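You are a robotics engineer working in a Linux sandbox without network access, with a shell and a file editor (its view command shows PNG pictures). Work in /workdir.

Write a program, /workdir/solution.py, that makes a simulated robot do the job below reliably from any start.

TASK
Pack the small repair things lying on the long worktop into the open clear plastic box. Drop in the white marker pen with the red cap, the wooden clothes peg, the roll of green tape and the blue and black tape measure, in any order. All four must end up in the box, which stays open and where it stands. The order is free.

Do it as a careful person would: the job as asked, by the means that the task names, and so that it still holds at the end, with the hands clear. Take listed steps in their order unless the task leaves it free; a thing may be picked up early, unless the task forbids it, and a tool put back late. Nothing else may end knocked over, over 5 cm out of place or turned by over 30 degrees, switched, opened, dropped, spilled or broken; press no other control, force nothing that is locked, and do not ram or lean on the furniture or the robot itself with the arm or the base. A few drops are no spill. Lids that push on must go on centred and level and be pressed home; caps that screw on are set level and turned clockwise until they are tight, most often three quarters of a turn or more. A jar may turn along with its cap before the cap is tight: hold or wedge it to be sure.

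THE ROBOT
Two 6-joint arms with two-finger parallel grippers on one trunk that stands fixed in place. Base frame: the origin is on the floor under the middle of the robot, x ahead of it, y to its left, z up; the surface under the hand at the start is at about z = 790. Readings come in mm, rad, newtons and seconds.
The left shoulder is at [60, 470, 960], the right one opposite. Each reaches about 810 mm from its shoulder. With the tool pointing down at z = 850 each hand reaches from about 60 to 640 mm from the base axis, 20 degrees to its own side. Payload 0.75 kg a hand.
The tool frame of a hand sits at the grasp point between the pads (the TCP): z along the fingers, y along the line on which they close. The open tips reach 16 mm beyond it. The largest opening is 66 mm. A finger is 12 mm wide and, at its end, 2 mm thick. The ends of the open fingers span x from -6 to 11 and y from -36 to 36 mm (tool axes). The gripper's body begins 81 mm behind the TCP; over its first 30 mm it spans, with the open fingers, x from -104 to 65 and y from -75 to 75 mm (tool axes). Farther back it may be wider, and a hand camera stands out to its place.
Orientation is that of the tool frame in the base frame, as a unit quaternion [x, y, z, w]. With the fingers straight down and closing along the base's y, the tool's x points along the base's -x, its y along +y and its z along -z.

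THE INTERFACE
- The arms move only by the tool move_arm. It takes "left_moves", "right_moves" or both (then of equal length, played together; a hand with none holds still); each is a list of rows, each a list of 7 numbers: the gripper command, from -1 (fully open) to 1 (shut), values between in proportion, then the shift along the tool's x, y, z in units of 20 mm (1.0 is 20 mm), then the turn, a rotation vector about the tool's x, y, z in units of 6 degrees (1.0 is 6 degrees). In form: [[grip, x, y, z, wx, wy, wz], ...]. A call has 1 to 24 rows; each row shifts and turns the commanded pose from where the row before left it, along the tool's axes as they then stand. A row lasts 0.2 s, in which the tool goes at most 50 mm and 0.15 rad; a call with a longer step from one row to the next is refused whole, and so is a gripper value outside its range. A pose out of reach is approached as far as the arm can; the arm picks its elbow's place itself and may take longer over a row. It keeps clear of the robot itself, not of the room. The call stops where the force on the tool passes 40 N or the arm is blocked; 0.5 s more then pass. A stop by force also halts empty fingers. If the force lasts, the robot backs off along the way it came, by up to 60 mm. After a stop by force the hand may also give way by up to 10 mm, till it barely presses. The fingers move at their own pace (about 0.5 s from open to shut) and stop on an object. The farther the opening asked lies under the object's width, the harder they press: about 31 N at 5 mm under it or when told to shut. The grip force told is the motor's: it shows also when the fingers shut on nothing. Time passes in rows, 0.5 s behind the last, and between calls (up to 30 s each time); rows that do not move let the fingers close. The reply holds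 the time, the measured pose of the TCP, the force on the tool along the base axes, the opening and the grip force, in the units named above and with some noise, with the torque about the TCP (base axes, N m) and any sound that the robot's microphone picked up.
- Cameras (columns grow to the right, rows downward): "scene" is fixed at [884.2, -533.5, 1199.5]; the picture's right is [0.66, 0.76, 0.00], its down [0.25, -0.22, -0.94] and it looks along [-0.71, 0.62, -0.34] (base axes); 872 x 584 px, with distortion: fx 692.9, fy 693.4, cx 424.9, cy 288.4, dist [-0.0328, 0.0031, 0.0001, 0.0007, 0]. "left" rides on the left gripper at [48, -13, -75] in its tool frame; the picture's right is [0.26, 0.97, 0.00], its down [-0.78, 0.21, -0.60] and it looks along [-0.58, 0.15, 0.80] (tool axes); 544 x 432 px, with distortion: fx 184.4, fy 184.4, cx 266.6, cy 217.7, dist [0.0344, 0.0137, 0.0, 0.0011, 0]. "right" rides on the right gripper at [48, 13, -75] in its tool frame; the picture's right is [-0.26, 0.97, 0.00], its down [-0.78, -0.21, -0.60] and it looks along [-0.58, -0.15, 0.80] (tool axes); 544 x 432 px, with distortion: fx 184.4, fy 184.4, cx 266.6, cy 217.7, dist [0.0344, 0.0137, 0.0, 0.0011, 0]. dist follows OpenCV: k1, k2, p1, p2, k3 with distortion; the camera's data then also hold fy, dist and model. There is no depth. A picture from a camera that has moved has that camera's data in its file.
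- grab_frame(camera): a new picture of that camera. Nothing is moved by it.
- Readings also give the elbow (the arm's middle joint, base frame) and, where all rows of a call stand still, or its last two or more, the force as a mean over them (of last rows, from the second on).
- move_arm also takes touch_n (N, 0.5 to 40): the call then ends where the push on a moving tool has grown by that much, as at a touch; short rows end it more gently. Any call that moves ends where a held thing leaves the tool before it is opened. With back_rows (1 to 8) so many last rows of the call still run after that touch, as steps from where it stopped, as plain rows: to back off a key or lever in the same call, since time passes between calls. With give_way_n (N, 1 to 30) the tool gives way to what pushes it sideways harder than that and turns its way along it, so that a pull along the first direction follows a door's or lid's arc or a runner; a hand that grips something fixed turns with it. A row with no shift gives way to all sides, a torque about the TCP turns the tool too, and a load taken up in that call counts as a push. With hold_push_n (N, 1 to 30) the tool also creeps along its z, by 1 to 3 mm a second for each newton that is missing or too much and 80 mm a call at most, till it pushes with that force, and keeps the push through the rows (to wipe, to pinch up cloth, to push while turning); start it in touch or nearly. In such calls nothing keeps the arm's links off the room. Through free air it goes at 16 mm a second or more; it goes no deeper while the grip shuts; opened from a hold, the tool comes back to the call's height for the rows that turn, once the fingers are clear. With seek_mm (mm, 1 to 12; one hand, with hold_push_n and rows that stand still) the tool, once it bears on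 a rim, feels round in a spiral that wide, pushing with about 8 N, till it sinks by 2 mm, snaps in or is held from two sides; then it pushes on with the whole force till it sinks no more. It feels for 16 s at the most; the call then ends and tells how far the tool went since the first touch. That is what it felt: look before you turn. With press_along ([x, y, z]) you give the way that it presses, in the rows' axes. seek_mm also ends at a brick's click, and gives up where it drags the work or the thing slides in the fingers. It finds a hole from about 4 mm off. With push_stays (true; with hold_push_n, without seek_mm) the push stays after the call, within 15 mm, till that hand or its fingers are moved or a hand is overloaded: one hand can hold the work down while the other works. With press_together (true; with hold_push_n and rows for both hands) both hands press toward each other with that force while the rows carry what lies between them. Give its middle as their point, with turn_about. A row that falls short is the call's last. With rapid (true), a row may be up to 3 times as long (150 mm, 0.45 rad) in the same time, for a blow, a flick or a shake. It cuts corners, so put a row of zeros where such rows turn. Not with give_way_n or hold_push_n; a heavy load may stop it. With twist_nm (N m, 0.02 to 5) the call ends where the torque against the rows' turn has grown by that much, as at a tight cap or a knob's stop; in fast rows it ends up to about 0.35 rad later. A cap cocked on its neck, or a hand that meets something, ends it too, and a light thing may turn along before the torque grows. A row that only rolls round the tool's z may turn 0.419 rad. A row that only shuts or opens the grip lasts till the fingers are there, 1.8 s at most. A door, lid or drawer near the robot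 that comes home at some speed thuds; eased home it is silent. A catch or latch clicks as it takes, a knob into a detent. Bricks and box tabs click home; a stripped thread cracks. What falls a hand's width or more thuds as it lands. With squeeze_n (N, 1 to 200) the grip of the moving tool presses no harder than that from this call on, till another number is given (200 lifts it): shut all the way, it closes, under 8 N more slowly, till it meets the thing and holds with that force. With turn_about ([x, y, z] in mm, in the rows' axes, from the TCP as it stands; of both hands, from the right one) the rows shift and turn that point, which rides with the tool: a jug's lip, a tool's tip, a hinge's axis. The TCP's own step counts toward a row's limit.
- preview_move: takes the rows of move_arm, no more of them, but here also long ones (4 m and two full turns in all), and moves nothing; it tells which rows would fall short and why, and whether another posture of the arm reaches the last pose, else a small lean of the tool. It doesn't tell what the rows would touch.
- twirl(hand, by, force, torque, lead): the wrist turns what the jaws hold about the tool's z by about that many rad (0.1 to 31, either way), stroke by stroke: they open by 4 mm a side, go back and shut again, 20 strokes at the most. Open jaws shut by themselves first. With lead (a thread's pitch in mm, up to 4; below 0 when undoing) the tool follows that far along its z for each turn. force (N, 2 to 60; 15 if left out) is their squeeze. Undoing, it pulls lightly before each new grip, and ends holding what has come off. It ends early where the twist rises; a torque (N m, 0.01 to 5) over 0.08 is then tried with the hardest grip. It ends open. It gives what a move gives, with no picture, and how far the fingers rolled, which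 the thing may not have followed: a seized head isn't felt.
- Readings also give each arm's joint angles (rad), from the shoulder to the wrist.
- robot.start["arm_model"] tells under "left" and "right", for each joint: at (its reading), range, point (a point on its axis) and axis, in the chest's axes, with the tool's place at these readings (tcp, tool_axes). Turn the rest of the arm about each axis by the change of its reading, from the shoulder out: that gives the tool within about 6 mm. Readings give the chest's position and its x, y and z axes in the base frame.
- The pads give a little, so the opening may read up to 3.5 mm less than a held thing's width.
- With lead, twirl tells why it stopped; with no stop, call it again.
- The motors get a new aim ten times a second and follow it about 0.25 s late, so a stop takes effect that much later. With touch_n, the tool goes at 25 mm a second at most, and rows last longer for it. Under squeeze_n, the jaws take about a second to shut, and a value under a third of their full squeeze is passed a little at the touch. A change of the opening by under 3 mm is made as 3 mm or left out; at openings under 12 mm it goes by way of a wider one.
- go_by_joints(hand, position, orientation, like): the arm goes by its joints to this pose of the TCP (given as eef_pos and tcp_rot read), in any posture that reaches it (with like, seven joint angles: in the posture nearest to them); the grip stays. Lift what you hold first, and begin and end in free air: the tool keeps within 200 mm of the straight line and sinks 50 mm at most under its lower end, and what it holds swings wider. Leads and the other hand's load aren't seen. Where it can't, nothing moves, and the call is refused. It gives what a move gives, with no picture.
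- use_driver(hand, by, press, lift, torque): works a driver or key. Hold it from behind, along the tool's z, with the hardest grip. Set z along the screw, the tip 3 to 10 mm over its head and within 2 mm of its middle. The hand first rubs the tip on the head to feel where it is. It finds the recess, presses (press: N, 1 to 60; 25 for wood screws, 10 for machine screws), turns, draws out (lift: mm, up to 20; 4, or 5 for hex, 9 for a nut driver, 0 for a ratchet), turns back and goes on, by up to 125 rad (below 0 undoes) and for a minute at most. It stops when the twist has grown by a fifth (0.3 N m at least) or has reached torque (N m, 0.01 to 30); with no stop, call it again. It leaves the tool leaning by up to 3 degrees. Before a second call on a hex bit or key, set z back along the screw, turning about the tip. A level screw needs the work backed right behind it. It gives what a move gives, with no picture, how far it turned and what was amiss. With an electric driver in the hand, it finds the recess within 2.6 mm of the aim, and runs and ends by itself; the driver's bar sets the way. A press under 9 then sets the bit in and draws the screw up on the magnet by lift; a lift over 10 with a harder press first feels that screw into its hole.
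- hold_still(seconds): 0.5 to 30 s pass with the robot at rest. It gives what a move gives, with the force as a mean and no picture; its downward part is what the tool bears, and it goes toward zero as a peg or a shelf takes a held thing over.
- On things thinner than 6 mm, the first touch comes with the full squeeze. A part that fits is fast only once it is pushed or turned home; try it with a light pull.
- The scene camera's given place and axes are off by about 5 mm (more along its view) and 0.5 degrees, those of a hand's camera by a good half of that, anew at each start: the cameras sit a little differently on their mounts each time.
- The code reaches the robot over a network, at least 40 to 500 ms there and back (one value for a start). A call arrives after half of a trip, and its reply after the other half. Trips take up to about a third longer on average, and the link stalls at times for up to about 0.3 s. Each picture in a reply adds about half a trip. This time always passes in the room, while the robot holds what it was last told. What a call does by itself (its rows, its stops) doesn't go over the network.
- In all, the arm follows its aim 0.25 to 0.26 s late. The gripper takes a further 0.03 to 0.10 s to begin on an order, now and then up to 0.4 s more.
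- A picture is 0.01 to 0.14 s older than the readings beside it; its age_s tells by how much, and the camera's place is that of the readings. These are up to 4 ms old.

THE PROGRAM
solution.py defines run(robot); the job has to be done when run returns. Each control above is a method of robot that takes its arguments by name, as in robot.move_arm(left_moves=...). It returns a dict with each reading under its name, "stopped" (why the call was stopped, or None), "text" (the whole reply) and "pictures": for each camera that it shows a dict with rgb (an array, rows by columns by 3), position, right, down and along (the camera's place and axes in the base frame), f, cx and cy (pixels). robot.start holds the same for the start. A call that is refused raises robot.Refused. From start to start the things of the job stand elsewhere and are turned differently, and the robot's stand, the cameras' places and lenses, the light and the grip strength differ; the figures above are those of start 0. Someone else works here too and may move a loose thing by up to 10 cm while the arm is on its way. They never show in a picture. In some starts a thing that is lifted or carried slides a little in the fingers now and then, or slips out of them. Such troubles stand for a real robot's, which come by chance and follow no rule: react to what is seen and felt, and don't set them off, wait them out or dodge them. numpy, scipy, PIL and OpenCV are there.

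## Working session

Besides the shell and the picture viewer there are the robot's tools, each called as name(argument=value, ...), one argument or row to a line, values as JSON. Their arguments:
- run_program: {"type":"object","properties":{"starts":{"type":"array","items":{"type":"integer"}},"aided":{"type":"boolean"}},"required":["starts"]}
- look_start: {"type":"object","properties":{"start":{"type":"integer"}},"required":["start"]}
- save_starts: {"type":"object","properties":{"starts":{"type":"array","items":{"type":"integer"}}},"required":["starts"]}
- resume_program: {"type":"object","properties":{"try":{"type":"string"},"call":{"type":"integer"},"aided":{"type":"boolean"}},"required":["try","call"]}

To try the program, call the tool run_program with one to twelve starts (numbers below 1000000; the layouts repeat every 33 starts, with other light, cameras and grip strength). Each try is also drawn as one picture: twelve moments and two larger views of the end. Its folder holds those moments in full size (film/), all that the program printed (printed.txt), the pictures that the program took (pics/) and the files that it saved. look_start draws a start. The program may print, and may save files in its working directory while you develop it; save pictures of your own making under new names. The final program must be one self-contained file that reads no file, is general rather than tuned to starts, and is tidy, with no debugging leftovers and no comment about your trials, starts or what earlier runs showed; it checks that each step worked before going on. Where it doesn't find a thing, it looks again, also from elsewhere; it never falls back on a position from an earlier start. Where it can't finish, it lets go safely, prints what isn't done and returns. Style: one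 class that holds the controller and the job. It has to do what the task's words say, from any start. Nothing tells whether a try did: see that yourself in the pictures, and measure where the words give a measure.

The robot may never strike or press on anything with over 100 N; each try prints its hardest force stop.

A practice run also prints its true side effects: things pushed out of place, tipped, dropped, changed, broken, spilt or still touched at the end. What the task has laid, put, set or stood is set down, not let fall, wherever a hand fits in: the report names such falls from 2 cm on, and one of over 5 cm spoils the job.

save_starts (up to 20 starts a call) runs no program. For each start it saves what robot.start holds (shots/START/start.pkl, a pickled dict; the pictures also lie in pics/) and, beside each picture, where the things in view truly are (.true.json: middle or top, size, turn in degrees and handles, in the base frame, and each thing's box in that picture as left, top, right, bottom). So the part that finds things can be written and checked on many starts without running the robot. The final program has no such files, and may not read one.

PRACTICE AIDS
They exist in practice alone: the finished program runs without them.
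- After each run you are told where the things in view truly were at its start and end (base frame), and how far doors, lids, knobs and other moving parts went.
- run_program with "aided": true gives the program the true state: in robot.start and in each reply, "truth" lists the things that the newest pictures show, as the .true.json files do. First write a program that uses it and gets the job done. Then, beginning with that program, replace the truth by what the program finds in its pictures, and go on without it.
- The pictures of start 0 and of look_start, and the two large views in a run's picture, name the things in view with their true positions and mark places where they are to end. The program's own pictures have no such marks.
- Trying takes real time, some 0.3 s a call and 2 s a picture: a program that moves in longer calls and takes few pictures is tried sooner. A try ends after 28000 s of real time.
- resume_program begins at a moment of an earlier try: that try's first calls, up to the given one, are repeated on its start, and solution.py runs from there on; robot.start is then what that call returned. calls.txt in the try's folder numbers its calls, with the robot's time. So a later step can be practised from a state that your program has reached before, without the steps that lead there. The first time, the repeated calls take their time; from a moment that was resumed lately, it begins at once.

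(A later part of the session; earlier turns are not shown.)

```bash
cd /workdir; ls; cat mk.sh; cat solution.py; echo ----; cat wrap.py; wc -l src/*.py; ls runs | tail -20
```

```text
__pycache__
ana1.py
b1.py
bd.py
dev.py
ev.py
f1.py
f2.py
f3.py
fb.py
fm.py
ft.py
lg.py
m2.py
m3.py
mk.sh
mont.py
pics
pl.py
q1.py
q2.py
q3.py
runs
sh1.py
shots
sol.py
solution.py
src
src_old1
start0
t1.py
t2.py
t3.py
t4.py
t5.py
t6.py
t7.py
tab.py
tab2.py
v
vis.py
wrap.py
x1.py
cd /workdir; cat src/[a-z]_*.py > sol.py
import sys; sys.path.insert(0,'/workdir')
from x1 import run
----
import sys,pickle,time,builtins,traceback,functools
import sol
from sol import *
NAMES={'marker pen':'marker pen','tape measure':'tape measure','clothes peg':'clothes peg','roll of tape':'insulating tape','box':'food box'}
LOG=open('trace.txt','w'); VIEWS=[]; EV=[]
def P(*a): builtins.print(*a,file=LOG,flush=True)
def fmt(F):
    return '(%.1f %.1f %.1f y%.0f p%.0f r%.0f)'%(*F[:3,3],*Rotation.from_matrix(F[:3,:3]).as_euler('ZYX',degrees=True))
class Proxy:
    def __init__(s,r): s.r=r; s.start=r.start; s.Refused=r.Refused; s.truth={}; s.n=0; s.t=0
    def __getattr__(s,k):
        def f(**kw):
            o=getattr(s.r,k)(**kw); s.n+=1; s.t=o.get('time_s',s.t)
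            for t in o.get('truth') or []: s.truth[t['name']]=t
            if o.get('stopped'): P('   STOP',o['stopped'])
            for key in o:
                if 'reach' in key or 'sound' in key or 'heard' in key: P('   !!',key,o[key])
            return o
        return f
class Dbg(Packer):
    def tr(s,thing):
        t=s.robot.truth.get(NAMES[thing.name]); return '' if not t else 'truth %s y%s t%s'%(t['centre'],t['yaw'],t['tilt'])
    def move(s,h,goal,*a,**k):
        ok=super().move(h,goal,*a,**k); T=s.tool(h)
        if goal[2,3]<900: P('  [%d %.0fs] move'%(s.robot.n,s.robot.t),h[0],goal[:3,3].round(0),'err',(T-goal)[:3,3].round(1),'F',np.round(s.reading[h+'_ft_force']),'w',s.width(h))
        return ok
    def picture(s,c,sl):
        v=super().picture(c,sl); v.cam=c; v.call=s.robot.n; VIEWS.append(v); return v
    def look(s,h):
        a=s.tool(h); v=super().look(h); b=s.tool(h); v.free0=v.free.copy(); v.tool=b; v.held=s.held and (s.held.thing.name,s.held.grip)
        v.truth=dict(s.robot.truth); v.poses=dict(s.poses)
        if b[2,3]<930 or not hasattr(v,'ties'): P('  look #%d'%(len(VIEWS)-1),h[0],getattr(v,'ties','FAILED'),(b-a)[:3,3].round(1),'z %.1f'%b[2,3])
        for o in VIEWS:
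            for k in('texture','weight'): vars(o).pop(k,None)
        for o in VIEWS[:-24]: vars(o).pop('colours',None)
        return v
    def note(s,thing,F):
        super().note(thing,F); P('  note',thing.name,fmt(s.poses[thing.name]),'score %.2f'%LAST[0],'' if thing is BOX or not s.packed(thing) else 'IN '+fmt(inverse(s.poses['box'])@s.poses[thing.name]),s.tr(thing))
    def choose(s,thing):
        o=super().choose(thing); P('CHOOSE',thing.name,fmt(o[0]),'cost %.0f'%o[1],*o[2:]); return o
    def check_hold(s):
        g=s.held.grip; v=super().check_hold(); H=inverse(s.held.grip)
        P('  hold score %.2f'%LAST[0],'in tool',H[:3,3].round(1),'d',(H-inverse(g))[:3,3].round(1),np.degrees(rotation_vector(H[:3,:3]@g[:3,:3])).round(0),'room',fmt(s.tool(s.held.hand)@H),s.tr(s.held.thing)); return v
    def lower(s,base,place):
        P('  lower',place[:3].round(0),np.degrees(place[3:]).round(0),'cost %.0f'%COST[0]); return super().lower(base,place)
LAST=[0]; COST=[0]
def hook(name,f):
    g=getattr(sol,name)
    def h(*a,**k):
        r=g(*a,**k); f(a,r); return r
    setattr(sol,name,h)
hook('fit',lambda a,r:LAST.__setitem__(0,r[1])); hook('best_fit',lambda a,r:LAST.__setitem__(0,r[1])); hook('minimise',lambda a,r:COST.__setitem__(0,r[1]))
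for m in ('pick','put_in','set_down','inspect_box','take_stock','search','tour'):
    def mk(m):
        def f(s,*a,**k):
            P(m.upper(),'[%d %.0fs]'%(s.robot.n,s.robot.t)); return getattr(Packer,m)(s,*a,**k)
        return f
    setattr(Dbg,m,mk(m))
def pr(*a): builtins.print(*a); P('PRINT',*a)
sol.print=pr
def run(robot):
    d=Dbg(Proxy(robot)); t0=time.process_time()
    try: d.run()
    finally:
        P('cpu',time.process_time()-t0,'calls',d.robot.n)
        log=[('',{k:x for k,x in vars(v).items() if k not in('texture','weight','gray','colours')}) for v in VIEWS]
        pickle.dump(dict(log=log,poses=d.poses,map=d.map and vars(d.map),front=d.front),open('log.pkl','wb'))
  123 src/a_geom.py
  187 src/b_map.py
  299 src/c_see.py
  141 src/d_plan.py
  463 src/e_ctrl.py
 1213 total
008_start1
009_start12
009_start14
009_start16
009_start19
009_start21
009_start29
009_start31
009_start8
010_start0
011_start1
011_start2
011_start3
011_start4
011_start5
011_start6
011_start7
011_start8
012_start4
013_start4
```

```bash
cd /workdir; cat src/a_geom.py src/b_map.py
```

```text
"""Pack the marker pen, the tape measure, the peg and the roll of tape into the clear box.

The pictures of both hands are tied together by the speckles of the worktop.  That map gives the
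true pose of a hand in every later picture, whatever the soft joints read.  Things are found by
fitting coloured models to several pictures, and grips and places are searched for against
models of the gripper, the box and what already lies in it.

Lengths are in mm and angles in rad; poses are 4 x 4 matrices, single or stacked.
"""
from types import SimpleNamespace as Record

import cv2
import numpy as np
from scipy.spatial.transform import Rotation

TABLE = 790.0
SIDE = {"left": 1, "right": -1}
OTHER = {"left": "right", "right": "left"}

# ---------------------------------------------------------------------------------------- geometry


def pose(position=(0, 0, 0), rotation=np.eye(3)):
    position, rotation = np.asarray(position, float), np.asarray(rotation)
    out = np.zeros(np.broadcast_shapes(position.shape[:-1], rotation.shape[:-2]) + (4, 4))
    out[..., :3, :3], out[..., :3, 3], out[..., 3, 3] = rotation, position, 1
    return out


def turn(axis, angle):
    """Rotations about the x (0), y (1) or z (2) axis."""
    i, j = (axis + 1) % 3, (axis + 2) % 3
    out = np.zeros(np.shape(angle) + (3, 3))
    out[..., axis, axis] = 1
    out[..., i, i] = out[..., j, j] = np.cos(angle)
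    out[..., j, i] = np.sin(angle)
    out[..., i, j] = -out[..., j, i]
    return out


def attitude(yaw, pitch=0.0, roll=0.0):
    return turn(2, yaw) @ turn(1, pitch) @ turn(0, roll)


def rotation_vector(rotation):
    return Rotation.from_matrix(rotation).as_rotvec()


def inverse(frame):
    back = np.swapaxes(frame[..., :3, :3], -1, -2)
    return pose(-(back @ frame[..., :3, 3:])[..., 0], back)


def apply(frame, points):
    """Points (..., n, 3) of a frame, in the axes that the frame is given in."""
    frame = frame.astype(points.dtype)
    return points @ np.swapaxes(frame[..., :3, :3], -1, -2) + frame[..., None, :3, 3]


def raised(frame, height):
    return pose(np.multiply.outer(height, (0, 0, 1))) @ frame


def nudged(frame, step):
    """The frame shifted by step[:3] and turned in place by the rotation vector step[3:]."""
    return pose(frame[:3, 3] + step[..., :3], Rotation.from_rotvec(step[..., 3:]).as_matrix() @ frame[:3, :3])


def grid(*axes):
    return np.stack(np.meshgrid(*axes, indexing="ij"), -1).reshape(-1, len(axes)).astype(np.float32)


def pointing_down(position, yaw=0.0, lean=0.0):
    """A tool pose with the camera on the robot's side and the fingers leaning away toward yaw."""
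    return pose(position, attitude(yaw, np.pi - lean))


# -------------------------------------------------------------------------------------------- arms

UPPER_ARM, FOREARM, HAND = 305.9, 300.0, 199.7
PLAY = np.array([0.003, 0.018, 0.008, 0.002, 0.006, 0.006])  # how far friction holds each joint back


def forward(shoulder, angles):
    """The tool pose for the angles waist, shoulder, elbow, forearm roll, wrist pitch, wrist roll."""
    waist, upper, bend, twist, pitch, roll = angles
    rotation = attitude(waist, upper + bend) @ attitude(twist, pitch) @ turn(2, roll)
    links = UPPER_ARM * turn(1, upper)[:, 2] + FOREARM * turn(1, upper + bend)[:, 2]
    return pose(shoulder + turn(2, waist) @ links + HAND * rotation[:, 2], rotation)


def wrist_angles(angles, rotation):
    """The last three angles that give the tool this rotation behind the first three."""
    m = np.swapaxes(attitude(angles[0], angles[1] + angles[2]), -1, -2) @ rotation
    return [np.arctan2(m[..., 1, 2], m[..., 0, 2]), np.arccos(np.clip(m[..., 2, 2], -1, 1)),
            np.arctan2(m[..., 2, 1], -m[..., 2, 0])]


def wrist_offset(shoulder, tool):
    return tool[..., :3, 3] - HAND * tool[..., :3, 2] - shoulder


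def backward(shoulder, tool, straightest=0.91):
    """The angles that give this tool pose, with the elbow up and the cosine of its bend limited."""
    wrist = wrist_offset(shoulder, tool)
    span = np.linalg.norm(wrist, axis=-1)
    cosine = (span ** 2 - UPPER_ARM ** 2 - FOREARM ** 2) / (2 * UPPER_ARM * FOREARM)
    bend = np.arccos(np.clip(cosine, -1, straightest))
    upper = np.arccos(wrist[..., 2] / span) - np.arctan2(FOREARM * np.sin(bend), UPPER_ARM + FOREARM * np.cos(bend))
    angles = [np.arctan2(wrist[..., 1], wrist[..., 0]), upper, bend]
    return np.stack(angles + wrist_angles(angles, tool[..., :3, :3]), -1)


def rows_between(start, end, grip):
    """The rows of move_arm that lead from one commanded pose to the next."""
    step = inverse(start) @ end
    shift, spin = step[:3, 3], rotation_vector(step[:3, :3])
    count = int(max(np.linalg.norm(shift) / 48, np.linalg.norm(spin) / 0.145)) + 1
    return [[float(value) for value in
             (grip, *Rotation.from_rotvec(-spin * k / count).apply(shift) / count / 20, *np.degrees(spin) / count / 6)]
            for k in range(count)]


# ------------------------------------------------------------------------------- pictures, the map

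MAP_CORNER = np.array([170, -520])
MAP = np.dstack([*np.mgrid[170:780, -520:560], np.full((610, 1080), TABLE)]).astype(np.float32)
# What a hand's camera sees of a finger's outline: back edge, tip, front edge; y counts from the pad.
FINGER_OUTLINE = np.array([[16.3, 17.9, -20], [9.8, -0.25, 16], [0, -0.75, 14.75], [-12.8, 2.85, -20]])


def make_view(picture, slack):
    """A picture with its camera; slack is how far off its pose may be (mm, rad)."""
    u, _, vt = np.linalg.svd(np.array([picture["right"], picture["down"], picture["along"]], float).T)
    frame = pose(picture["position"], u @ vt)
    rgb = np.ascontiguousarray(picture["rgb"])
    return Record(rgb=rgb, gray=cv2.cvtColor(rgb, cv2.COLOR_RGB2GRAY).astype(np.float32),
                  focal=(float(picture["f"]), float(picture.get("fy", picture["f"]))),
                  centre=(float(picture["cx"]), float(picture["cy"])),
                  dist=[float(k) for k in picture.get("dist", np.zeros(5))],
                  pose=frame, guess=frame, slack=np.repeat(slack, 3), free=np.ones(rgb.shape[:2], np.uint8))


def project(view, points):
    """Pixels of points that are given in the camera's axes."""
    depth = np.maximum(points[..., 2], 1e-3)
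    x, y = np.clip(points[..., 0] / depth, -2.5, 2.5), np.clip(points[..., 1] / depth, -2.5, 2.5)
    k1, k2, p1, p2, k3 = view.dist
    r = x * x + y * y
    gain = 1 + r * (k1 + r * (k2 + r * k3)) + 2 * p1 * y + 2 * p2 * x
    return np.stack([view.focal[0] * (x * gain + p2 * r) + view.centre[0],
                     view.focal[1] * (y * gain + p1 * r) + view.centre[1]], -1).astype(np.float32)


def sample(view, image, points):
    """The image's values where these points (rows, columns, 3) of the room show; 0 outside it."""
    return cv2.remap(image, project(view, apply(inverse(view.pose), points)), None, cv2.INTER_LINEAR)


def on_table(camera, rays):
    """Where rays, given in a camera's axes, meet the worktop's plane; far off if they rise."""
    rays = rays @ camera[:3, :3].T
    return camera[:3, 3] + rays * (TABLE - camera[2, 3]) / np.minimum(rays[:, 2:], -1e-3)


def footprint(view):
    """The x and the y of the place on the worktop's plane that each pixel shows."""
    lens = np.array([[view.focal[0], 0, view.centre[0]], [0, view.focal[1], view.centre[1]], [0, 0, 1]])
    pixels = grid(*map(np.arange, view.free.shape))[:, None, ::-1].copy()
    rays = cv2.undistortPoints(pixels, lens, np.array(view.dist))[:, 0]
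    return on_table(view.pose, np.column_stack([rays, np.ones(len(rays))])).T[:2].reshape(2, *view.free.shape)


def finger_outlines(width):
    return np.array([(FINGER_OUTLINE + (0, width / 2, 0)) * (1, side, 1) for side in (1, -1)])


def mask_fingers(view, mount, width):
    hidden = np.zeros_like(view.free)
    for back, tip, tip_end, front in project(view, apply(inverse(mount), finger_outlines(width))):
        corners = [tip + 14 * (back - tip), tip, tip_end, tip_end + 14 * (front - tip_end)]
        cv2.fillConvexPoly(hidden, np.round(corners).astype(np.int32), 1)
    view.free = 1 - cv2.dilate(hidden, np.ones((5, 5)))


def calibrate(views, mount, width):
    """Shift a camera's mount till the model of the fingers lies on their edges in its pictures."""
    gray = cv2.GaussianBlur(np.median([view.gray for view in views], 0).astype(np.float32), (0, 0), 0.8)
    outlines = finger_outlines(width)
    outlines[1] = outlines[1, ::-1]
    edges = np.array([[a + share * (b - a), a + (share + 0.01) * (b - a)] for outline in outlines
                      for a, b in zip(outline, outline[1:]) for share in np.linspace(0.2, 0.8, 8)])

    def pixels(shift):
        return project(views[0], apply(inverse(pose(shift) @ mount), edges))

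    def shade(at):
        return cv2.remap(gray, at.astype(np.float32), None, cv2.INTER_LINEAR)

    along = np.diff(pixels(np.zeros(3)), axis=1)[:, 0]
    outward = along[:, ::-1] * (-1, 1) / np.linalg.norm(along, axis=1, keepdims=True)
    shifts = grid(*[np.arange(-12, 12.1, 1.0)] * 3)
    for finer in (0.2, 0):
        at = np.array([pixels(shift)[:, 0] for shift in shifts])
        best = shifts[np.argmax((shade(at + 1.2 * outward) - shade(at - 1.2 * outward)).sum(1))]
        shifts = best + finer * grid(*[np.arange(-6, 7)] * 3)
    return pose(best) @ mount


def masked_blur(image, mask, sigma):
    return cv2.GaussianBlur(image * mask, (0, 0), sigma) / (cv2.GaussianBlur(mask, (0, 0), sigma) + 1e-4)


def flatten(view):
    """Lay the picture on the worktop: its speckles on the map's grid, and how sharp each place is."""
    rays = MAP - view.pose[:3, 3].astype(np.float32)
    distance = np.linalg.norm(rays, axis=-1)
    ahead = np.abs(rays @ view.pose[:3, 2].astype(np.float32)) / distance
    blur = distance ** 2 * ahead ** 1.5 / float((view.pose[2, 3] - TABLE) * view.focal[0])
    gray = sample(view, view.gray, MAP)
    mask = (sample(view, view.free * np.float32(1), MAP) > 0.99) & (blur < view.focal[0] / 80 + 1.5)
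    mask &= cv2.erode(gray, np.ones((5, 5))) > 0.45 * np.percentile(gray[mask], 70) if mask.any() else False
    mask, shade = mask.astype(np.float32), np.log(gray + 10)
    fine = masked_blur(shade, mask, 1) - masked_blur(shade, mask, 5)
    view.texture = np.clip(fine / np.sqrt(masked_blur(fine * fine, mask, 8) + 1e-5), -2.5, 2.5) * mask
    view.weight = mask / (blur ** 2 + 0.5)


def link(a, b, reach, step=20, half=16):
    """Match patches of speckles between two flattened views, up to reach apart; None if few agree."""
    cover_a, cover_b = (cv2.blur(np.sign(view.weight), (2 * half, 2 * half)) for view in (a, b))
    usable, wide, pairs = (cover_a > 0.85) & (cover_b > 0.5), half + reach, []
    for i, j in grid(*(np.arange(wide, size - wide, step) for size in usable.shape)).astype(int):
        if not usable[i, j]:
            continue
        fit = cv2.matchTemplate(b.texture[i - wide:i + wide, j - wide:j + wide],
                                a.texture[i - half:i + half, j - half:j + half], cv2.TM_CCOEFF_NORMED)
        fit[fit > 0.9999] = 0
        _, peak, _, (column, row) = cv2.minMaxLoc(fit)
        if peak > 0.4 and 0 < min(row, column) and max(row, column) < 2 * reach:
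            before, after = fit[[row - 1, row], [column, column - 1]], fit[[row + 1, row], [column, column + 1]]
            found = (row, column) + 0.5 * (before - after) / (before + after - 2 * peak - 1e-9) - reach + (i, j)
            pairs.append([i, j, *found, 0.1 * np.sqrt(1 / max(a.weight[i, j], 0.02) + 1 / max(b.weight[i, j], 0.02))])
    if len(pairs) < 12:
        return None
    pairs = np.array(pairs)
    pairs[:, :4] += np.tile(MAP_CORNER - 0.5, 2)
    agree = cv2.findHomography(pairs[:, :2], pairs[:, 2:4], cv2.RANSAC, 2.0)[1]
    if agree is None or agree.sum() < 12:
        return None
    pairs = pairs[agree[:, 0] > 0]
    rays = apply(inverse(a.pose), np.column_stack([pairs[:, :2], np.full(len(pairs), TABLE)]))
    return Record(a=a, b=b, rays=rays, b_pose=b.pose, places=pairs[:, 2:4], sigma=pairs[:, 4:])


def adjust(views, links):
    """Move the cameras, each within its slack, till the linked speckles coincide."""
    def misfit(tie, step):
        seen = apply(inverse(nudged(tie.b.pose, step[6:])), on_table(nudged(tie.a.pose, step[:6]), tie.rays))
        return (on_table(tie.b_pose, seen)[:, :2] - tie.places) / tie.sigma

    columns = {id(view): np.arange(6) + 6 * k for k, view in enumerate(views)}
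    stiffness = np.concatenate([view.slack for view in views]) ** -2.0
    for tolerance in (100, 100, 16, 4, 4, 4):
        normal = np.diag(stiffness)
        slope = stiffness * np.concatenate([np.r_[(view.pose - view.guess)[:3, 3],
                                                  rotation_vector(view.pose[:3, :3] @ view.guess[:3, :3].T)]
                                            for view in views])
        for tie in links:
            error = misfit(tie, np.zeros(12))
            change = np.stack([(misfit(tie, step) - error) / 1e-5 for step in 1e-5 * np.eye(12)], -1)
            trust = 1 / (1 + (error ** 2).sum(1) / tolerance)
            both = np.r_[columns[id(tie.a)], columns[id(tie.b)]]
            normal[np.ix_(both, both)] += np.einsum("nki,nkj,n->ij", change, change, trust)
            slope[both] += np.einsum("nki,nk,n->i", change, error, trust)
        for view, step in zip(views, -np.linalg.solve(normal, slope).reshape(-1, 6)):
            view.pose = nudged(view.pose, step)


def build_map(views):
    """Settle the poses of the views, the first of which overlooks all others, and merge them."""
    for view in views:
        flatten(view)
    links = [tie for view in views[1:] if (tie := link(view, views[0], 60))]
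    for last in (False, True):
        adjust(views, links)
        for view in views:
            flatten(view)
        if not last:
            links = [tie for k, a in enumerate(views) for b in views[:k] if (tie := link(a, b, 6))]
    tied = [view for view in views if any(view is tie.a or view is tie.b for tie in links)]
    weight = sum(view.weight for view in tied or views)
    texture = sum(view.texture * view.weight for view in tied or views) / (weight + 1e-6)
    above = pose((400, 0, 2000))
    return Record(texture=texture, weight=weight, pose=above, guess=above, slack=np.full(6, 1e-6))


def locate(view, table_map):
    """Correct the view's pose by the map; False if its speckles aren't recognised."""
    step = int(np.clip((view.pose[2, 3] - TABLE) / 14, 8, 20))
    for reach in (32, 4):
        flatten(view)
        tie = link(view, table_map, reach, step)
        if tie is None or len(tie.rays) < 30:
            view.pose = view.guess
            return False
        adjust([view, table_map], [tie])
    return True
```

```bash
cd /workdir; cat src/c_see.py
```

```text
# ---------------------------------------------------------------------------------------- colours

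RED, WHITE, GREEN, WOOD, DARK, HAZE, PLAIN = range(7)


def tints(view):
    """Log brightness, redness and blueness of each pixel, against the worktop in the light there."""
    log = np.log(cv2.GaussianBlur(view.rgb.astype(np.float32), (0, 0), 0.7) + 8)
    tint = np.dstack([log[..., 1], log[..., 0] - log[..., 1], log[..., 2] - log[..., 1]])
    height, width = view.free.shape
    y, x = np.mgrid[-0.5:0.5:height * 1j, -0.5:0.5:width * 1j].astype(np.float32)
    terms = np.dstack([np.ones_like(x), x, y, x * x, x * y, y * y])
    ahead, aside = footprint(view)[:, ::4, ::4]
    chosen = view.free[::4, ::4] > 0
    worktop = chosen & (ahead > 280) & (ahead < 640) & (np.abs(aside) < 540)
    chosen = worktop if worktop.sum() > 100 else chosen
    known, basis = cv2.blur(tint, (5, 5))[::4, ::4][chosen], terms[::4, ::4][chosen]
    light = np.vstack([np.median(known, 0), np.zeros((5, 3))])
    for _ in range(6):
        trust = np.exp(-0.5 * (((known - basis @ light) / (0.25, 0.04, 0.04)) ** 2).sum(1, keepdims=True)) + 1e-9
        light = np.linalg.solve(basis.T @ (basis * trust) + np.diag([0, 1, 1, 1, 1, 1]) * trust.sum() * 1e-4,
                                basis.T @ (known * trust))
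    return np.moveaxis(tint - terms @ light.astype(np.float32), -1, 0)


def colours(view):
    """For each colour a picture that is 1 where it shows, -1 where it doesn't and 0 where hidden."""
    def ramp(value, low, high):
        return np.clip((value - low) / (high - low) * 2 - 1, -1, 1)

    bright, red, blue = tints(view)
    pale = cv2.GaussianBlur(blue - 0.3 * red + 0.15 * bright, (0, 0), 0.7)
    found = np.zeros((7,) + bright.shape, np.float32)
    found[RED] = ramp(red + 0.7 * np.minimum(blue, 0), 0.12, 0.45)
    found[WHITE] = np.minimum(ramp(pale + 0.2 * bright, 0.04, 0.18), ramp(bright, -0.3, 0))
    found[GREEN] = ramp(np.minimum(-red, -1.3 * blue), 0.03, 0.25)
    found[WOOD] = np.minimum(ramp(np.minimum(-blue, 2 * red) - 0.08 * bright, 0.06, 0.25), ramp(bright, -1.5, -1.1))
    coloured = found[[RED, GREEN, WOOD]].max(0)
    found[DARK] = np.minimum(ramp(2 * blue - bright, 0.1, 1.2), -coloured)
    neutral = cv2.erode(view.free * ((coloured < 0) & (bright > -0.7) & (pale < 0.5)), np.ones((3, 3))).astype(np.float32)
    found[HAZE] = ramp(masked_blur(pale, neutral, 1) - masked_blur(pale, neutral, 10), -0.04, 0.04) * neutral
    found[PLAIN] = ramp(-np.hypot(np.hypot(red, blue), 0.3 * bright), -0.25, -0.15)
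    return found * view.free


# ------------------------------------------------------------------------------------------ things

RANDOM = np.random.default_rng(0)
RIM = 61.0


def both(a, b):
    """The signed distance to where two solids overlap, from the distances to each."""
    return np.hypot(np.maximum(a, 0), np.maximum(b, 0)) + np.minimum(np.maximum(a, b), 0)


def cavity(x, y, z):
    """The signed distance to the inside of the box's walls, at the height z over its underside."""
    depth = np.maximum(RIM - z, 0)
    radius = 21 - 0.05 * depth
    return both(np.abs(x) - 76.5 + 0.127 * depth + radius, np.abs(y) - 40.5 + 0.144 * depth + radius) - radius


def box_solid(x, y, z):
    return both(np.maximum(cavity(x, y, RIM) - 4.5, np.minimum(-cavity(x, y, z), z - 2)), z - RIM)


def measure_solid(x, y, z):
    case = both(both(np.hypot(x * (1 + 0.0015 * np.minimum(z, 0)), np.maximum(z, 0)) - 33, -33 - z), np.abs(y) - 14)
    return np.minimum(case, both(np.hypot(x, z) - 27, np.abs(y) - 16))


def distance(solid, points):
    return solid(points[..., 0], points[..., 1], points[..., 2])


def surface(solid, half):
    """Points that cover a solid's surface densely."""
    cloud = (RANDOM.uniform(-1, 1, (40000, 3)) * np.add(half, 2)).astype(np.float32)
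    cloud = cloud[np.abs(distance(solid, cloud) - 0.5) < 1.2][:4000]
    slope = np.stack([distance(solid, cloud + step) - distance(solid, cloud - step) for step in 0.05 * np.eye(3)], -1)
    return (cloud - 10 * slope * distance(solid, cloud)[:, None]).astype(np.float32)


def spread_out(cloud, count):
    gaps, chosen = np.full(len(cloud), np.inf), [np.abs(cloud).sum(1).argmax()]
    while len(chosen) < count:
        gaps = np.minimum(gaps, np.linalg.norm(cloud - cloud[chosen[-1]], axis=1))
        chosen.append(gaps.argmax())
    return cloud[chosen]


def ring(edge, z):
    """Points at the height z on the line where edge(x, y) is zero."""
    points = grid(np.arange(-85, 85, 0.5), np.arange(-50, 50, 0.5), [z])
    return points[np.abs(edge(points[:, 0], points[:, 1])) < 0.26]


def model(name, solid, cloud, parts, **facts):
    """A thing, in its own axes with z up.

    parts: (colour, sign, points); the outline of the points has that colour inside (sign 1) or
    outside (-1) for at least the width `band`.  rest: the height of its origin on the worktop.
    sure: the least score of a true fit.  width: what the fingers shut on.  gap: how far they open
    for it.  wall: how far aside of the middle it is gripped.  low, high: the limits of a grip's
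    shift along it, the height of the fingertips over its middle, and the tool's pitch and roll.
    """
    return Record(name=name, solid=solid, skin=spread_out(cloud, 110), parts=parts, **{"wall": 0.0, **facts})


def marker_model():
    def solid(x, y, z):
        return both(np.hypot(y, z) - 8.8, np.abs(x) - 67.5)

    cloud = surface(solid, (67.5, 9, 9))
    x = cloud[:, 0]
    parts = [(WHITE, 1, cloud[(x > -60) & (x < 18)]), (RED, 1, cloud[x > 20]), (RED, 1, cloud[x < -60])]
    return model("marker pen", solid, cloud, parts, band=6, rest=9.0, sure=0.42, width=17.6, gap=40,
                 low=(-30, -7, -0.6, -0.1), high=(30, -5, 0.6, 0.1))


def measure_model():
    cloud = surface(measure_solid, (35, 16, 33))
    return model("tape measure", measure_solid, cloud, [(DARK, 1, cloud * np.float32([1, 1.12, 1]))], band=10,
                 rest=33.0, sure=0.38, width=32, gap=58, low=(-6, -6, -0.6, -0.01), high=(6, 8, 0.6, 0.01))


def peg_model():
    def solid(x, y, z):
        return both(both(np.abs(x) - 36, np.abs(y) - 6), np.abs(z) - 5)

    cloud = surface(solid, (36, 6, 5))
    return model("clothes peg", solid, cloud, [(WOOD, 1, cloud)], band=5, rest=5.0, sure=0.38, width=12, gap=34,
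                 low=(-6, -3.5, -0.55, -0.02), high=(18, -1, 0.55, 0.02))


def roll_model():
    def solid(x, y, z):
        return both(np.abs(np.hypot(x, y) - 23.5) - 7.5, np.abs(z) - 9.5)

    cloud = surface(solid, (31, 31, 9.5))
    core = ring(lambda x, y: np.hypot(x, y) - 18.5, 9.5)
    return model("roll of tape", solid, cloud, [(GREEN, 1, cloud), (GREEN, -1, core)], band=8, rest=9.5, sure=0.5,
                 width=16, gap=38, wall=23.5, low=(-3, -4, -0.45, -0.03), high=(3, -1, 0.45, 0.03))


def box_model():
    rim = np.vstack([ring(lambda x, y: cavity(x, y, RIM) - 4, z) for z in (RIM - 5, RIM)])
    cloud = np.vstack([rim, ring(lambda x, y: cavity(x, y, 2) - 1.5, 2)])
    return model("box", box_solid, cloud, [(HAZE, 1, rim), (HAZE, 1, cloud)], band=7, rest=0.0, sure=0.22)


MARKER, MEASURE, PEG, ROLL, BOX = marker_model(), measure_model(), peg_model(), roll_model(), box_model()

# ------------------------------------------------------------------------------------ finding things


def minimise(cost, centre, spread, rounds=10, count=140):
    """Cross-entropy search; gives the best trial and its cost."""
    centre, shape = np.array(centre, float), np.diag(np.square(spread, dtype=float))
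    best = centre
    for _ in range(rounds):
        trials = RANDOM.multivariate_normal(centre, shape, count, check_valid="ignore")
        trials[0], trials[1] = best, centre
        costs = cost(trials)
        elite = trials[np.argsort(costs)[:count // 7]]
        best, centre, shape = elite[0], elite.mean(0), 0.7 * np.cov(elite.T) + 0.3 * shape
    return best, costs.min()


def marks(thing, eye):
    """Points on both sides of the thing's outlines as seen from the eye: (colour, points, weights)."""
    ahead = -eye / np.linalg.norm(eye)
    across = np.linalg.svd(ahead[None])[2][1:]
    offsets = thing.band * np.array([-1, -0.5, -0.17, 0.17, 0.5, 1])
    found = []
    for colour, sign, points in thing.parts:
        flat = (points - eye) @ across.T / ((points - eye) @ ahead)[:, None]
        hull = cv2.convexHull((1000 * flat).astype(np.float32), returnPoints=False)[:, 0]
        hull = np.append(hull, hull[0])
        way = np.cumsum(np.r_[0, np.linalg.norm(np.diff(flat[hull], axis=0), axis=1)]) * np.linalg.norm(eye)
        stations = np.linspace(0, way[-1], int(np.clip(way[-1] / 5, 8, 64)), endpoint=False)
        line = np.stack([np.interp(stations, way, axis) for axis in points[hull].T], -1)
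        outward = np.cross(np.roll(line, -1, 0) - np.roll(line, 1, 0), line - eye)
        outward *= np.sign(np.sum(outward * (line - line.mean(0)))) / np.linalg.norm(outward, axis=1, keepdims=True)
        shells = (line[:, None] + offsets[:, None] * outward[:, None]).reshape(-1, 3)
        found.append((colour, shells.astype(np.float32), np.tile(-sign * np.sign(offsets), len(line))))
    total = sum(len(weights) for _, _, weights in found)
    return [(colour, shells, (weights / total).astype(np.float32)) for colour, shells, weights in found]


def visible(thing, view, frame):
    """The share of the thing that lies in the picture and clear of the fingers."""
    return sample(view, view.free, apply(frame, thing.skin)[None]).mean()


def fit(thing, views, guess, spread, axes=np.eye(3)):
    """The pose near the guess that suits the pictures best, and its score (1 for a perfect match).

    spread tells how far the guess may be off: three shifts along and three turns about the axes.
    """
    frame, score = guess, 0.0
    for scale in (np.array(spread, float), 0.35 * np.array(spread)):
        tests = [(view, marks(thing, (inverse(frame) @ view.pose)[:3, 3])) for view in views
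                 if visible(thing, view, frame) > 0.1]
        to_room = np.kron(np.eye(2), axes) * scale

        def cost(steps):
            frames, total = nudged(frame, steps @ to_room.T), 0.001 * (steps ** 2).sum(1)
            for view, groups in tests:
                seen = inverse(view.pose) @ frames
                for colour, points, weights in groups:
                    pixels = project(view, apply(seen, points))
                    total -= cv2.remap(view.colours[colour], pixels, None, cv2.INTER_LINEAR) @ weights
            return total

        step, lowest = minimise(cost, np.zeros(6), np.ones(6), 7)
        frame = nudged(frame, to_room @ step)
        score = -lowest / max(0.5, sum(visible(thing, view, frame) for view, _ in tests))
    return frame, score


def masked(view, keep):
    """A copy of the view in which only these pixels count."""
    free = view.free & keep.astype(np.uint8)
    return Record(**{**vars(view), "free": free, "colours": view.colours * free})


def without(view, thing, frame, margin=5):
    """The view less what a thing covers in it."""
    points = apply(inverse(view.pose) @ frame, thing.skin)
    cover = np.zeros_like(view.free)
    if (points[:, 2] > 1).any():
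        cv2.fillConvexPoly(cover, cv2.convexHull(project(view, points[points[:, 2] > 1]).astype(np.int32)), 1)
    return masked(view, cv2.dilate(cover, np.ones((margin, margin))) == 0)


def merged(views, colour, height):
    """How much of the views shows the colour (0 to 2) at each second place of the map, at a height."""
    level = MAP[::2, ::2] + np.float32([0, 0, height])
    cover = sum(sample(view, view.free * np.float32(1), level) for view in views)
    return sum(sample(view, view.colours[colour] + view.free, level) for view in views) / (cover + 0.5)


def candidates(thing, views, rest, region, count=3):
    """Likely poses within the region for a thing that lies like `rest`."""
    height = rest[2, 3] - TABLE + apply(pose(rotation=rest[:3, :3]), thing.parts[0][2])[:, 2].mean()
    groups = marks(thing, 1000 * rest[2, :3])
    images = {colour: merged(views, colour, height) for colour in {part[0] for part in thing.parts}}
    turns = pose(rotation=turn(2, np.arange(36) * np.pi / 18) @ rest[:3, :3])
    scores = np.zeros((len(turns),) + region.shape, np.float32)
    for score, frame in zip(scores, turns):
        for colour, points, weights in groups:
            kernel = np.zeros((105, 105), np.float32)
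            np.add.at(kernel, tuple(np.round(apply(frame, points)[:, :2] / 2 + 52).astype(int).T), weights)
            score += cv2.filter2D(images[colour], -1, cv2.GaussianBlur(kernel, (0, 0), 0.7))
    peaks = np.where(region, scores.max(0), -np.inf).astype(np.float32)
    for _ in range(count):
        i, j = np.unravel_index(peaks.argmax(), peaks.shape)
        yield pose((*MAP[2 * i, 2 * j, :2], rest[2, 3])) @ turns[scores[:, i, j].argmax()]
        cv2.circle(peaks, (int(j), int(i)), 15, -np.inf, -1)


def front_edge(views):
    """The x at which the worktop begins."""
    return MAP_CORNER[0] + 2 * np.argmax((merged(views, PLAIN, 0) > 1.1).mean(1) > 0.6)


def best_fit(results):
    return max(results, key=lambda result: result[1])


def find_resting(thing, views, region, count=3):
    """Where in the region the thing rests on the worktop, and the score of that."""
    turns = (0, 1, 2) if thing is MEASURE else (0,)
    return best_fit(fit(thing, views, guess @ pose(rotation=turn(2, angle)), (5, 5, 0, 0, 0, 0.2))
                    for guess in candidates(thing, views, pose((0, 0, TABLE + thing.rest)), region, count)
                    for angle in turns)


def find_raised(thing, views, region, hints=()):
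    """Where in the region the thing lies at any height and slant; of like fits the lower one counts."""
    guesses = [guess for height in (4, 22, 40, 60)
               for guess in candidates(thing, views, pose((0, 0, TABLE + thing.rest + height)), region, 1)]
    fits = [fit(thing, views, guess, (6, 6, 7, 0.25, 0.25, 0.2)) for guess in guesses + list(hints)]
    return max(fits, key=lambda result: result[1] - 0.002 * result[0][2, 3])


def apart(thing, a, b):
    """How far two poses of a thing differ, leaving aside turns that it looks the same after."""
    points = np.zeros((1, 3)) if thing is ROLL else np.array([[50.0, 0, 0], [-50, 0, 0]])
    return min(np.linalg.norm(apply(a, points) - apply(b, way * points), axis=1).max() for way in (1, -1))


def around(frame, radius):
    """The places of the map (each second one) that lie near a pose."""
    return np.linalg.norm(MAP[::2, ::2, :2] - frame[:2, 3], axis=-1) < radius
```

```bash
cd /workdir; cat src/d_plan.py
```

```text
# ---------------------------------------------------------------------------------------- planning

FINGERTIP = np.array([3.5, 0, 16])
CLUTTER_TOP = TABLE + 100  # how high the other things on the worktop may stand
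REACH = 588.0  # from the shoulder to the wrist
RELEASE = 7.0  # how much wider the fingers open to let go in the box


def finger_points(width):
    z = np.arange(16, -81, -4.0)
    levels = [-80, -60, -50, -40, -20, 0, 16]
    back, front = np.interp(z, levels, [-22, -22, -27, -27, -18, -9, -3]), np.interp(z, levels, [22, 22, 25, 25, 20, 14, 10])
    thick = np.interp(z, levels, [25, 25, 27, 26, 19, 9, 2])
    outer = [np.column_stack([x, width / 2 + thick, z]) for x in (back, front)]
    inner = [np.column_stack([x, np.full_like(z, width / 2), z])[:7] for x in (back, front)]
    finger = np.vstack(outer + inner)
    return np.vstack([finger, finger * (1, -1, 1)]).astype(np.float32)


BODY_POINTS = np.vstack([grid([-27, 0, 27], np.linspace(-76, 76, 7), [-78]), grid([45, 68], [-28, 0, 28], [-72]),
                         grid([-104, -80, -55], [-25, 25], [-90]), grid([-104, 45], [-30, 30], [-130])])


def excess(value, limit=0.0):
    return np.maximum(value - limit, 0)


def clearance(points, obstacles):
    """How far each stack of points stays from the things, each of which counts down to the worktop."""
    least = np.full(points.shape[:-2], 99.0)
    for thing, frame in obstacles:
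        lifted = points.copy()
        lifted[..., 2] = np.maximum(points[..., 2], frame[2, 3])
        least = np.minimum(least, distance(thing.solid, apply(inverse(frame), lifted)).min(-1))
    return least


def near(obstacles, frame, radius=230):
    return [(thing, other) for thing, other in obstacles if np.linalg.norm((other - frame)[:2, 3]) < radius]


def tool_cost(arm, tool, width, obstacles, lift):
    """The cost of a tool pose: reach (also when lifted), posture, and nearness to anything."""
    shoulder = arm.shoulder + arm.shift
    span = np.linalg.norm(wrist_offset(shoulder, raised(tool, lift)), axis=-1)
    twist, pitch, roll = np.abs(backward(shoulder, tool) - arm.bias).T[3:]
    lean = np.arccos(np.clip(-tool[:, 2, 2], -1, 1))
    cost = 0.5 * excess(span, REACH - 2) ** 2 + 12 * lean ** 2 + 100 * excess(lean, 0.6) + 0.6 * roll
    cost += 300 * (excess(roll, 2.7) + excess(twist, 1.3) + excess(0.45, pitch) + excess(pitch, 2.0))
    fingers, body = apply(tool, finger_points(width)), apply(tool, BODY_POINTS)
    cost += 2 * excess(4.5, clearance(fingers, obstacles)) ** 2 + 4 * excess(TABLE + 2, fingers[..., 2].min(1)) ** 2
    cost += excess(9, clearance(body, obstacles)) ** 2 + excess(TABLE + 25, body[..., 2].min(1)) ** 2
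    behind = body[..., 0] - tool[:, None, 0, 3] - 30
    return cost + 0.5 * excess(np.minimum(behind, CLUTTER_TOP - body[..., 2])).max(1)


def grip_pose(thing, grips):
    """The tool in the thing's axes, for grips (spin, shift, tip height, pitch, roll)."""
    spin, shift, height, pitch, roll = np.moveaxis(grips, -1, 0)
    tips = pose(np.stack([shift, np.full_like(shift, thing.wall), height], -1), turn(0, roll) @ turn(1, np.pi + pitch))
    return pose(rotation=turn(2, spin)) @ tips @ pose(-FINGERTIP)


def pick_cost(arm, thing, frame, grips, obstacles):
    low, high = np.array(thing.low), np.array(thing.high)
    off = (2 * grips[:, 1:] - low - high) / (high - low)
    tool = frame @ grip_pose(thing, grips)
    return (tool_cost(arm, tool, thing.gap, near(obstacles, frame) + [(thing, frame)], 40)
            + (off ** 2) @ (3, 1, 2, 1) + 60 * (excess(np.abs(off), 1) ** 2).sum(1))


def place_pose(base, places, grip):
    """The thing in the room, for places (x, y, z, the tool's yaw, pitch, roll) over the base."""
    unspin = turn(2, np.arctan2(grip[..., 0, 1], grip[..., 1, 1]))
    return base @ pose(places[..., :3], attitude(*np.moveaxis(places[..., 3:], -1, 0)) @ unspin)


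def box_cost(arm, thing, grip, box, places, obstacles):
    """The cost of letting go in the box: low, clear of everything, and leaving room for the rest."""
    frames = place_pose(box, places, grip)
    x, y, z, _, pitch, roll = places.T
    skin, obstacles = apply(frames, thing.skin), near(obstacles, box)
    cost = tool_cost(arm, frames @ grip, thing.width + RELEASE, obstacles, excess(TABLE + RIM + 6, skin[..., 2].min(1)))
    cost += z - thing.rest + 1.5 * excess(3.5, clearance(skin, obstacles)) ** 2
    cost += 5 * excess(cavity(*np.moveaxis(apply(inverse(box), skin)[..., :2], -1, 0), RIM).max(1), -3) ** 2
    if thing is ROLL:
        return cost + 1.5 * excess(38, np.abs(x)) + 150 * (pitch ** 2 + roll ** 2)
    if thing is MEASURE:
        return cost + 0.5 * excess(33, np.abs(x)) + excess(5, np.abs(y)) + 200 * (pitch ** 2 + roll ** 2)
    return cost + 40 * pitch ** 2 + 20 * roll ** 2 * (thing is PEG)


def table_cost(arm, other, thing, grip, places, obstacles, front):
    """The cost of setting the thing down on the worktop where the other arm can take it."""
    frames = place_pose(np.eye(4), places, grip)
    skin = apply(frames, thing.skin)
    cost = tool_cost(arm, frames @ grip, thing.gap, obstacles, 40) + 0.05 * excess(40, clearance(skin, obstacles)) ** 2
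    cost += 0.2 * excess(front + 25, skin[..., 0].min(1)) ** 2 + 0.2 * excess(skin[..., 0].max(1), front + 230) ** 2
    cost += 0.2 * excess(np.linalg.norm(places[:, :2] - other.shoulder[:2], axis=1), 520)
    cost += 8 * (skin[..., 2].min(1) - TABLE - 1.5) ** 2 + 2000 * places[:, 4] ** 2
    return cost + places[:, 5] ** 2 * (20 if thing is MARKER else 2000)


def best_of(cost, starts, spread):
    """Search briefly from each start, then thoroughly from the most promising."""
    for rounds, count, share in ((5, 70, 1.0), (18, 140, 0.6)):
        found = sorted((minimise(cost, start, np.multiply(spread, share), rounds, count) for start in starts),
                       key=lambda result: result[1])
        starts = [trial for trial, _ in found[:3]]
    return found[0]


PLACE_SPREAD = (8, 6, 8, 0.08, 0.08, 0.15)


def box_starts(thing):
    spots = [(x, y) for x in ((0,) if thing is MARKER else (-32, 32)) for y in ((0,) if thing is ROLL else (-12, 12))]
    yaws = np.arange(6) * np.pi / 3 if thing is ROLL else (0, np.pi)
    return [(x, y, thing.rest + (10 if thing is ROLL else 28), yaw, 0, 0) for x, y in spots for yaw in yaws]


def plan_grip(arm, thing, frame, obstacles, box=None):
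    """The arm's best grip on the thing and its cost; with a box, that of putting it in as well."""
    middle = np.add(thing.low, thing.high) / 2
    grips = [(spin, *middle) for spin in (np.arange(4) * np.pi / 2 if thing is ROLL else (0, np.pi))]
    spread = (0.4 * (thing is ROLL), *(thing.high - middle) / 1.5)

    def taking(trials):
        return pick_cost(arm, thing, frame, trials[:, :5], obstacles)

    def packing(trials):
        return taking(trials) + box_cost(arm, thing, grip_pose(thing, trials[:, :5]), box, trials[:, 5:], obstacles)

    if box is None:
        trial, cost = best_of(taking, grips, spread)
    else:
        trial, cost = best_of(packing, [grip + place for grip in grips for place in box_starts(thing)],
                              spread + PLACE_SPREAD)
    return {"grip": grip_pose(thing, trial[:5]), "cost": cost}
```

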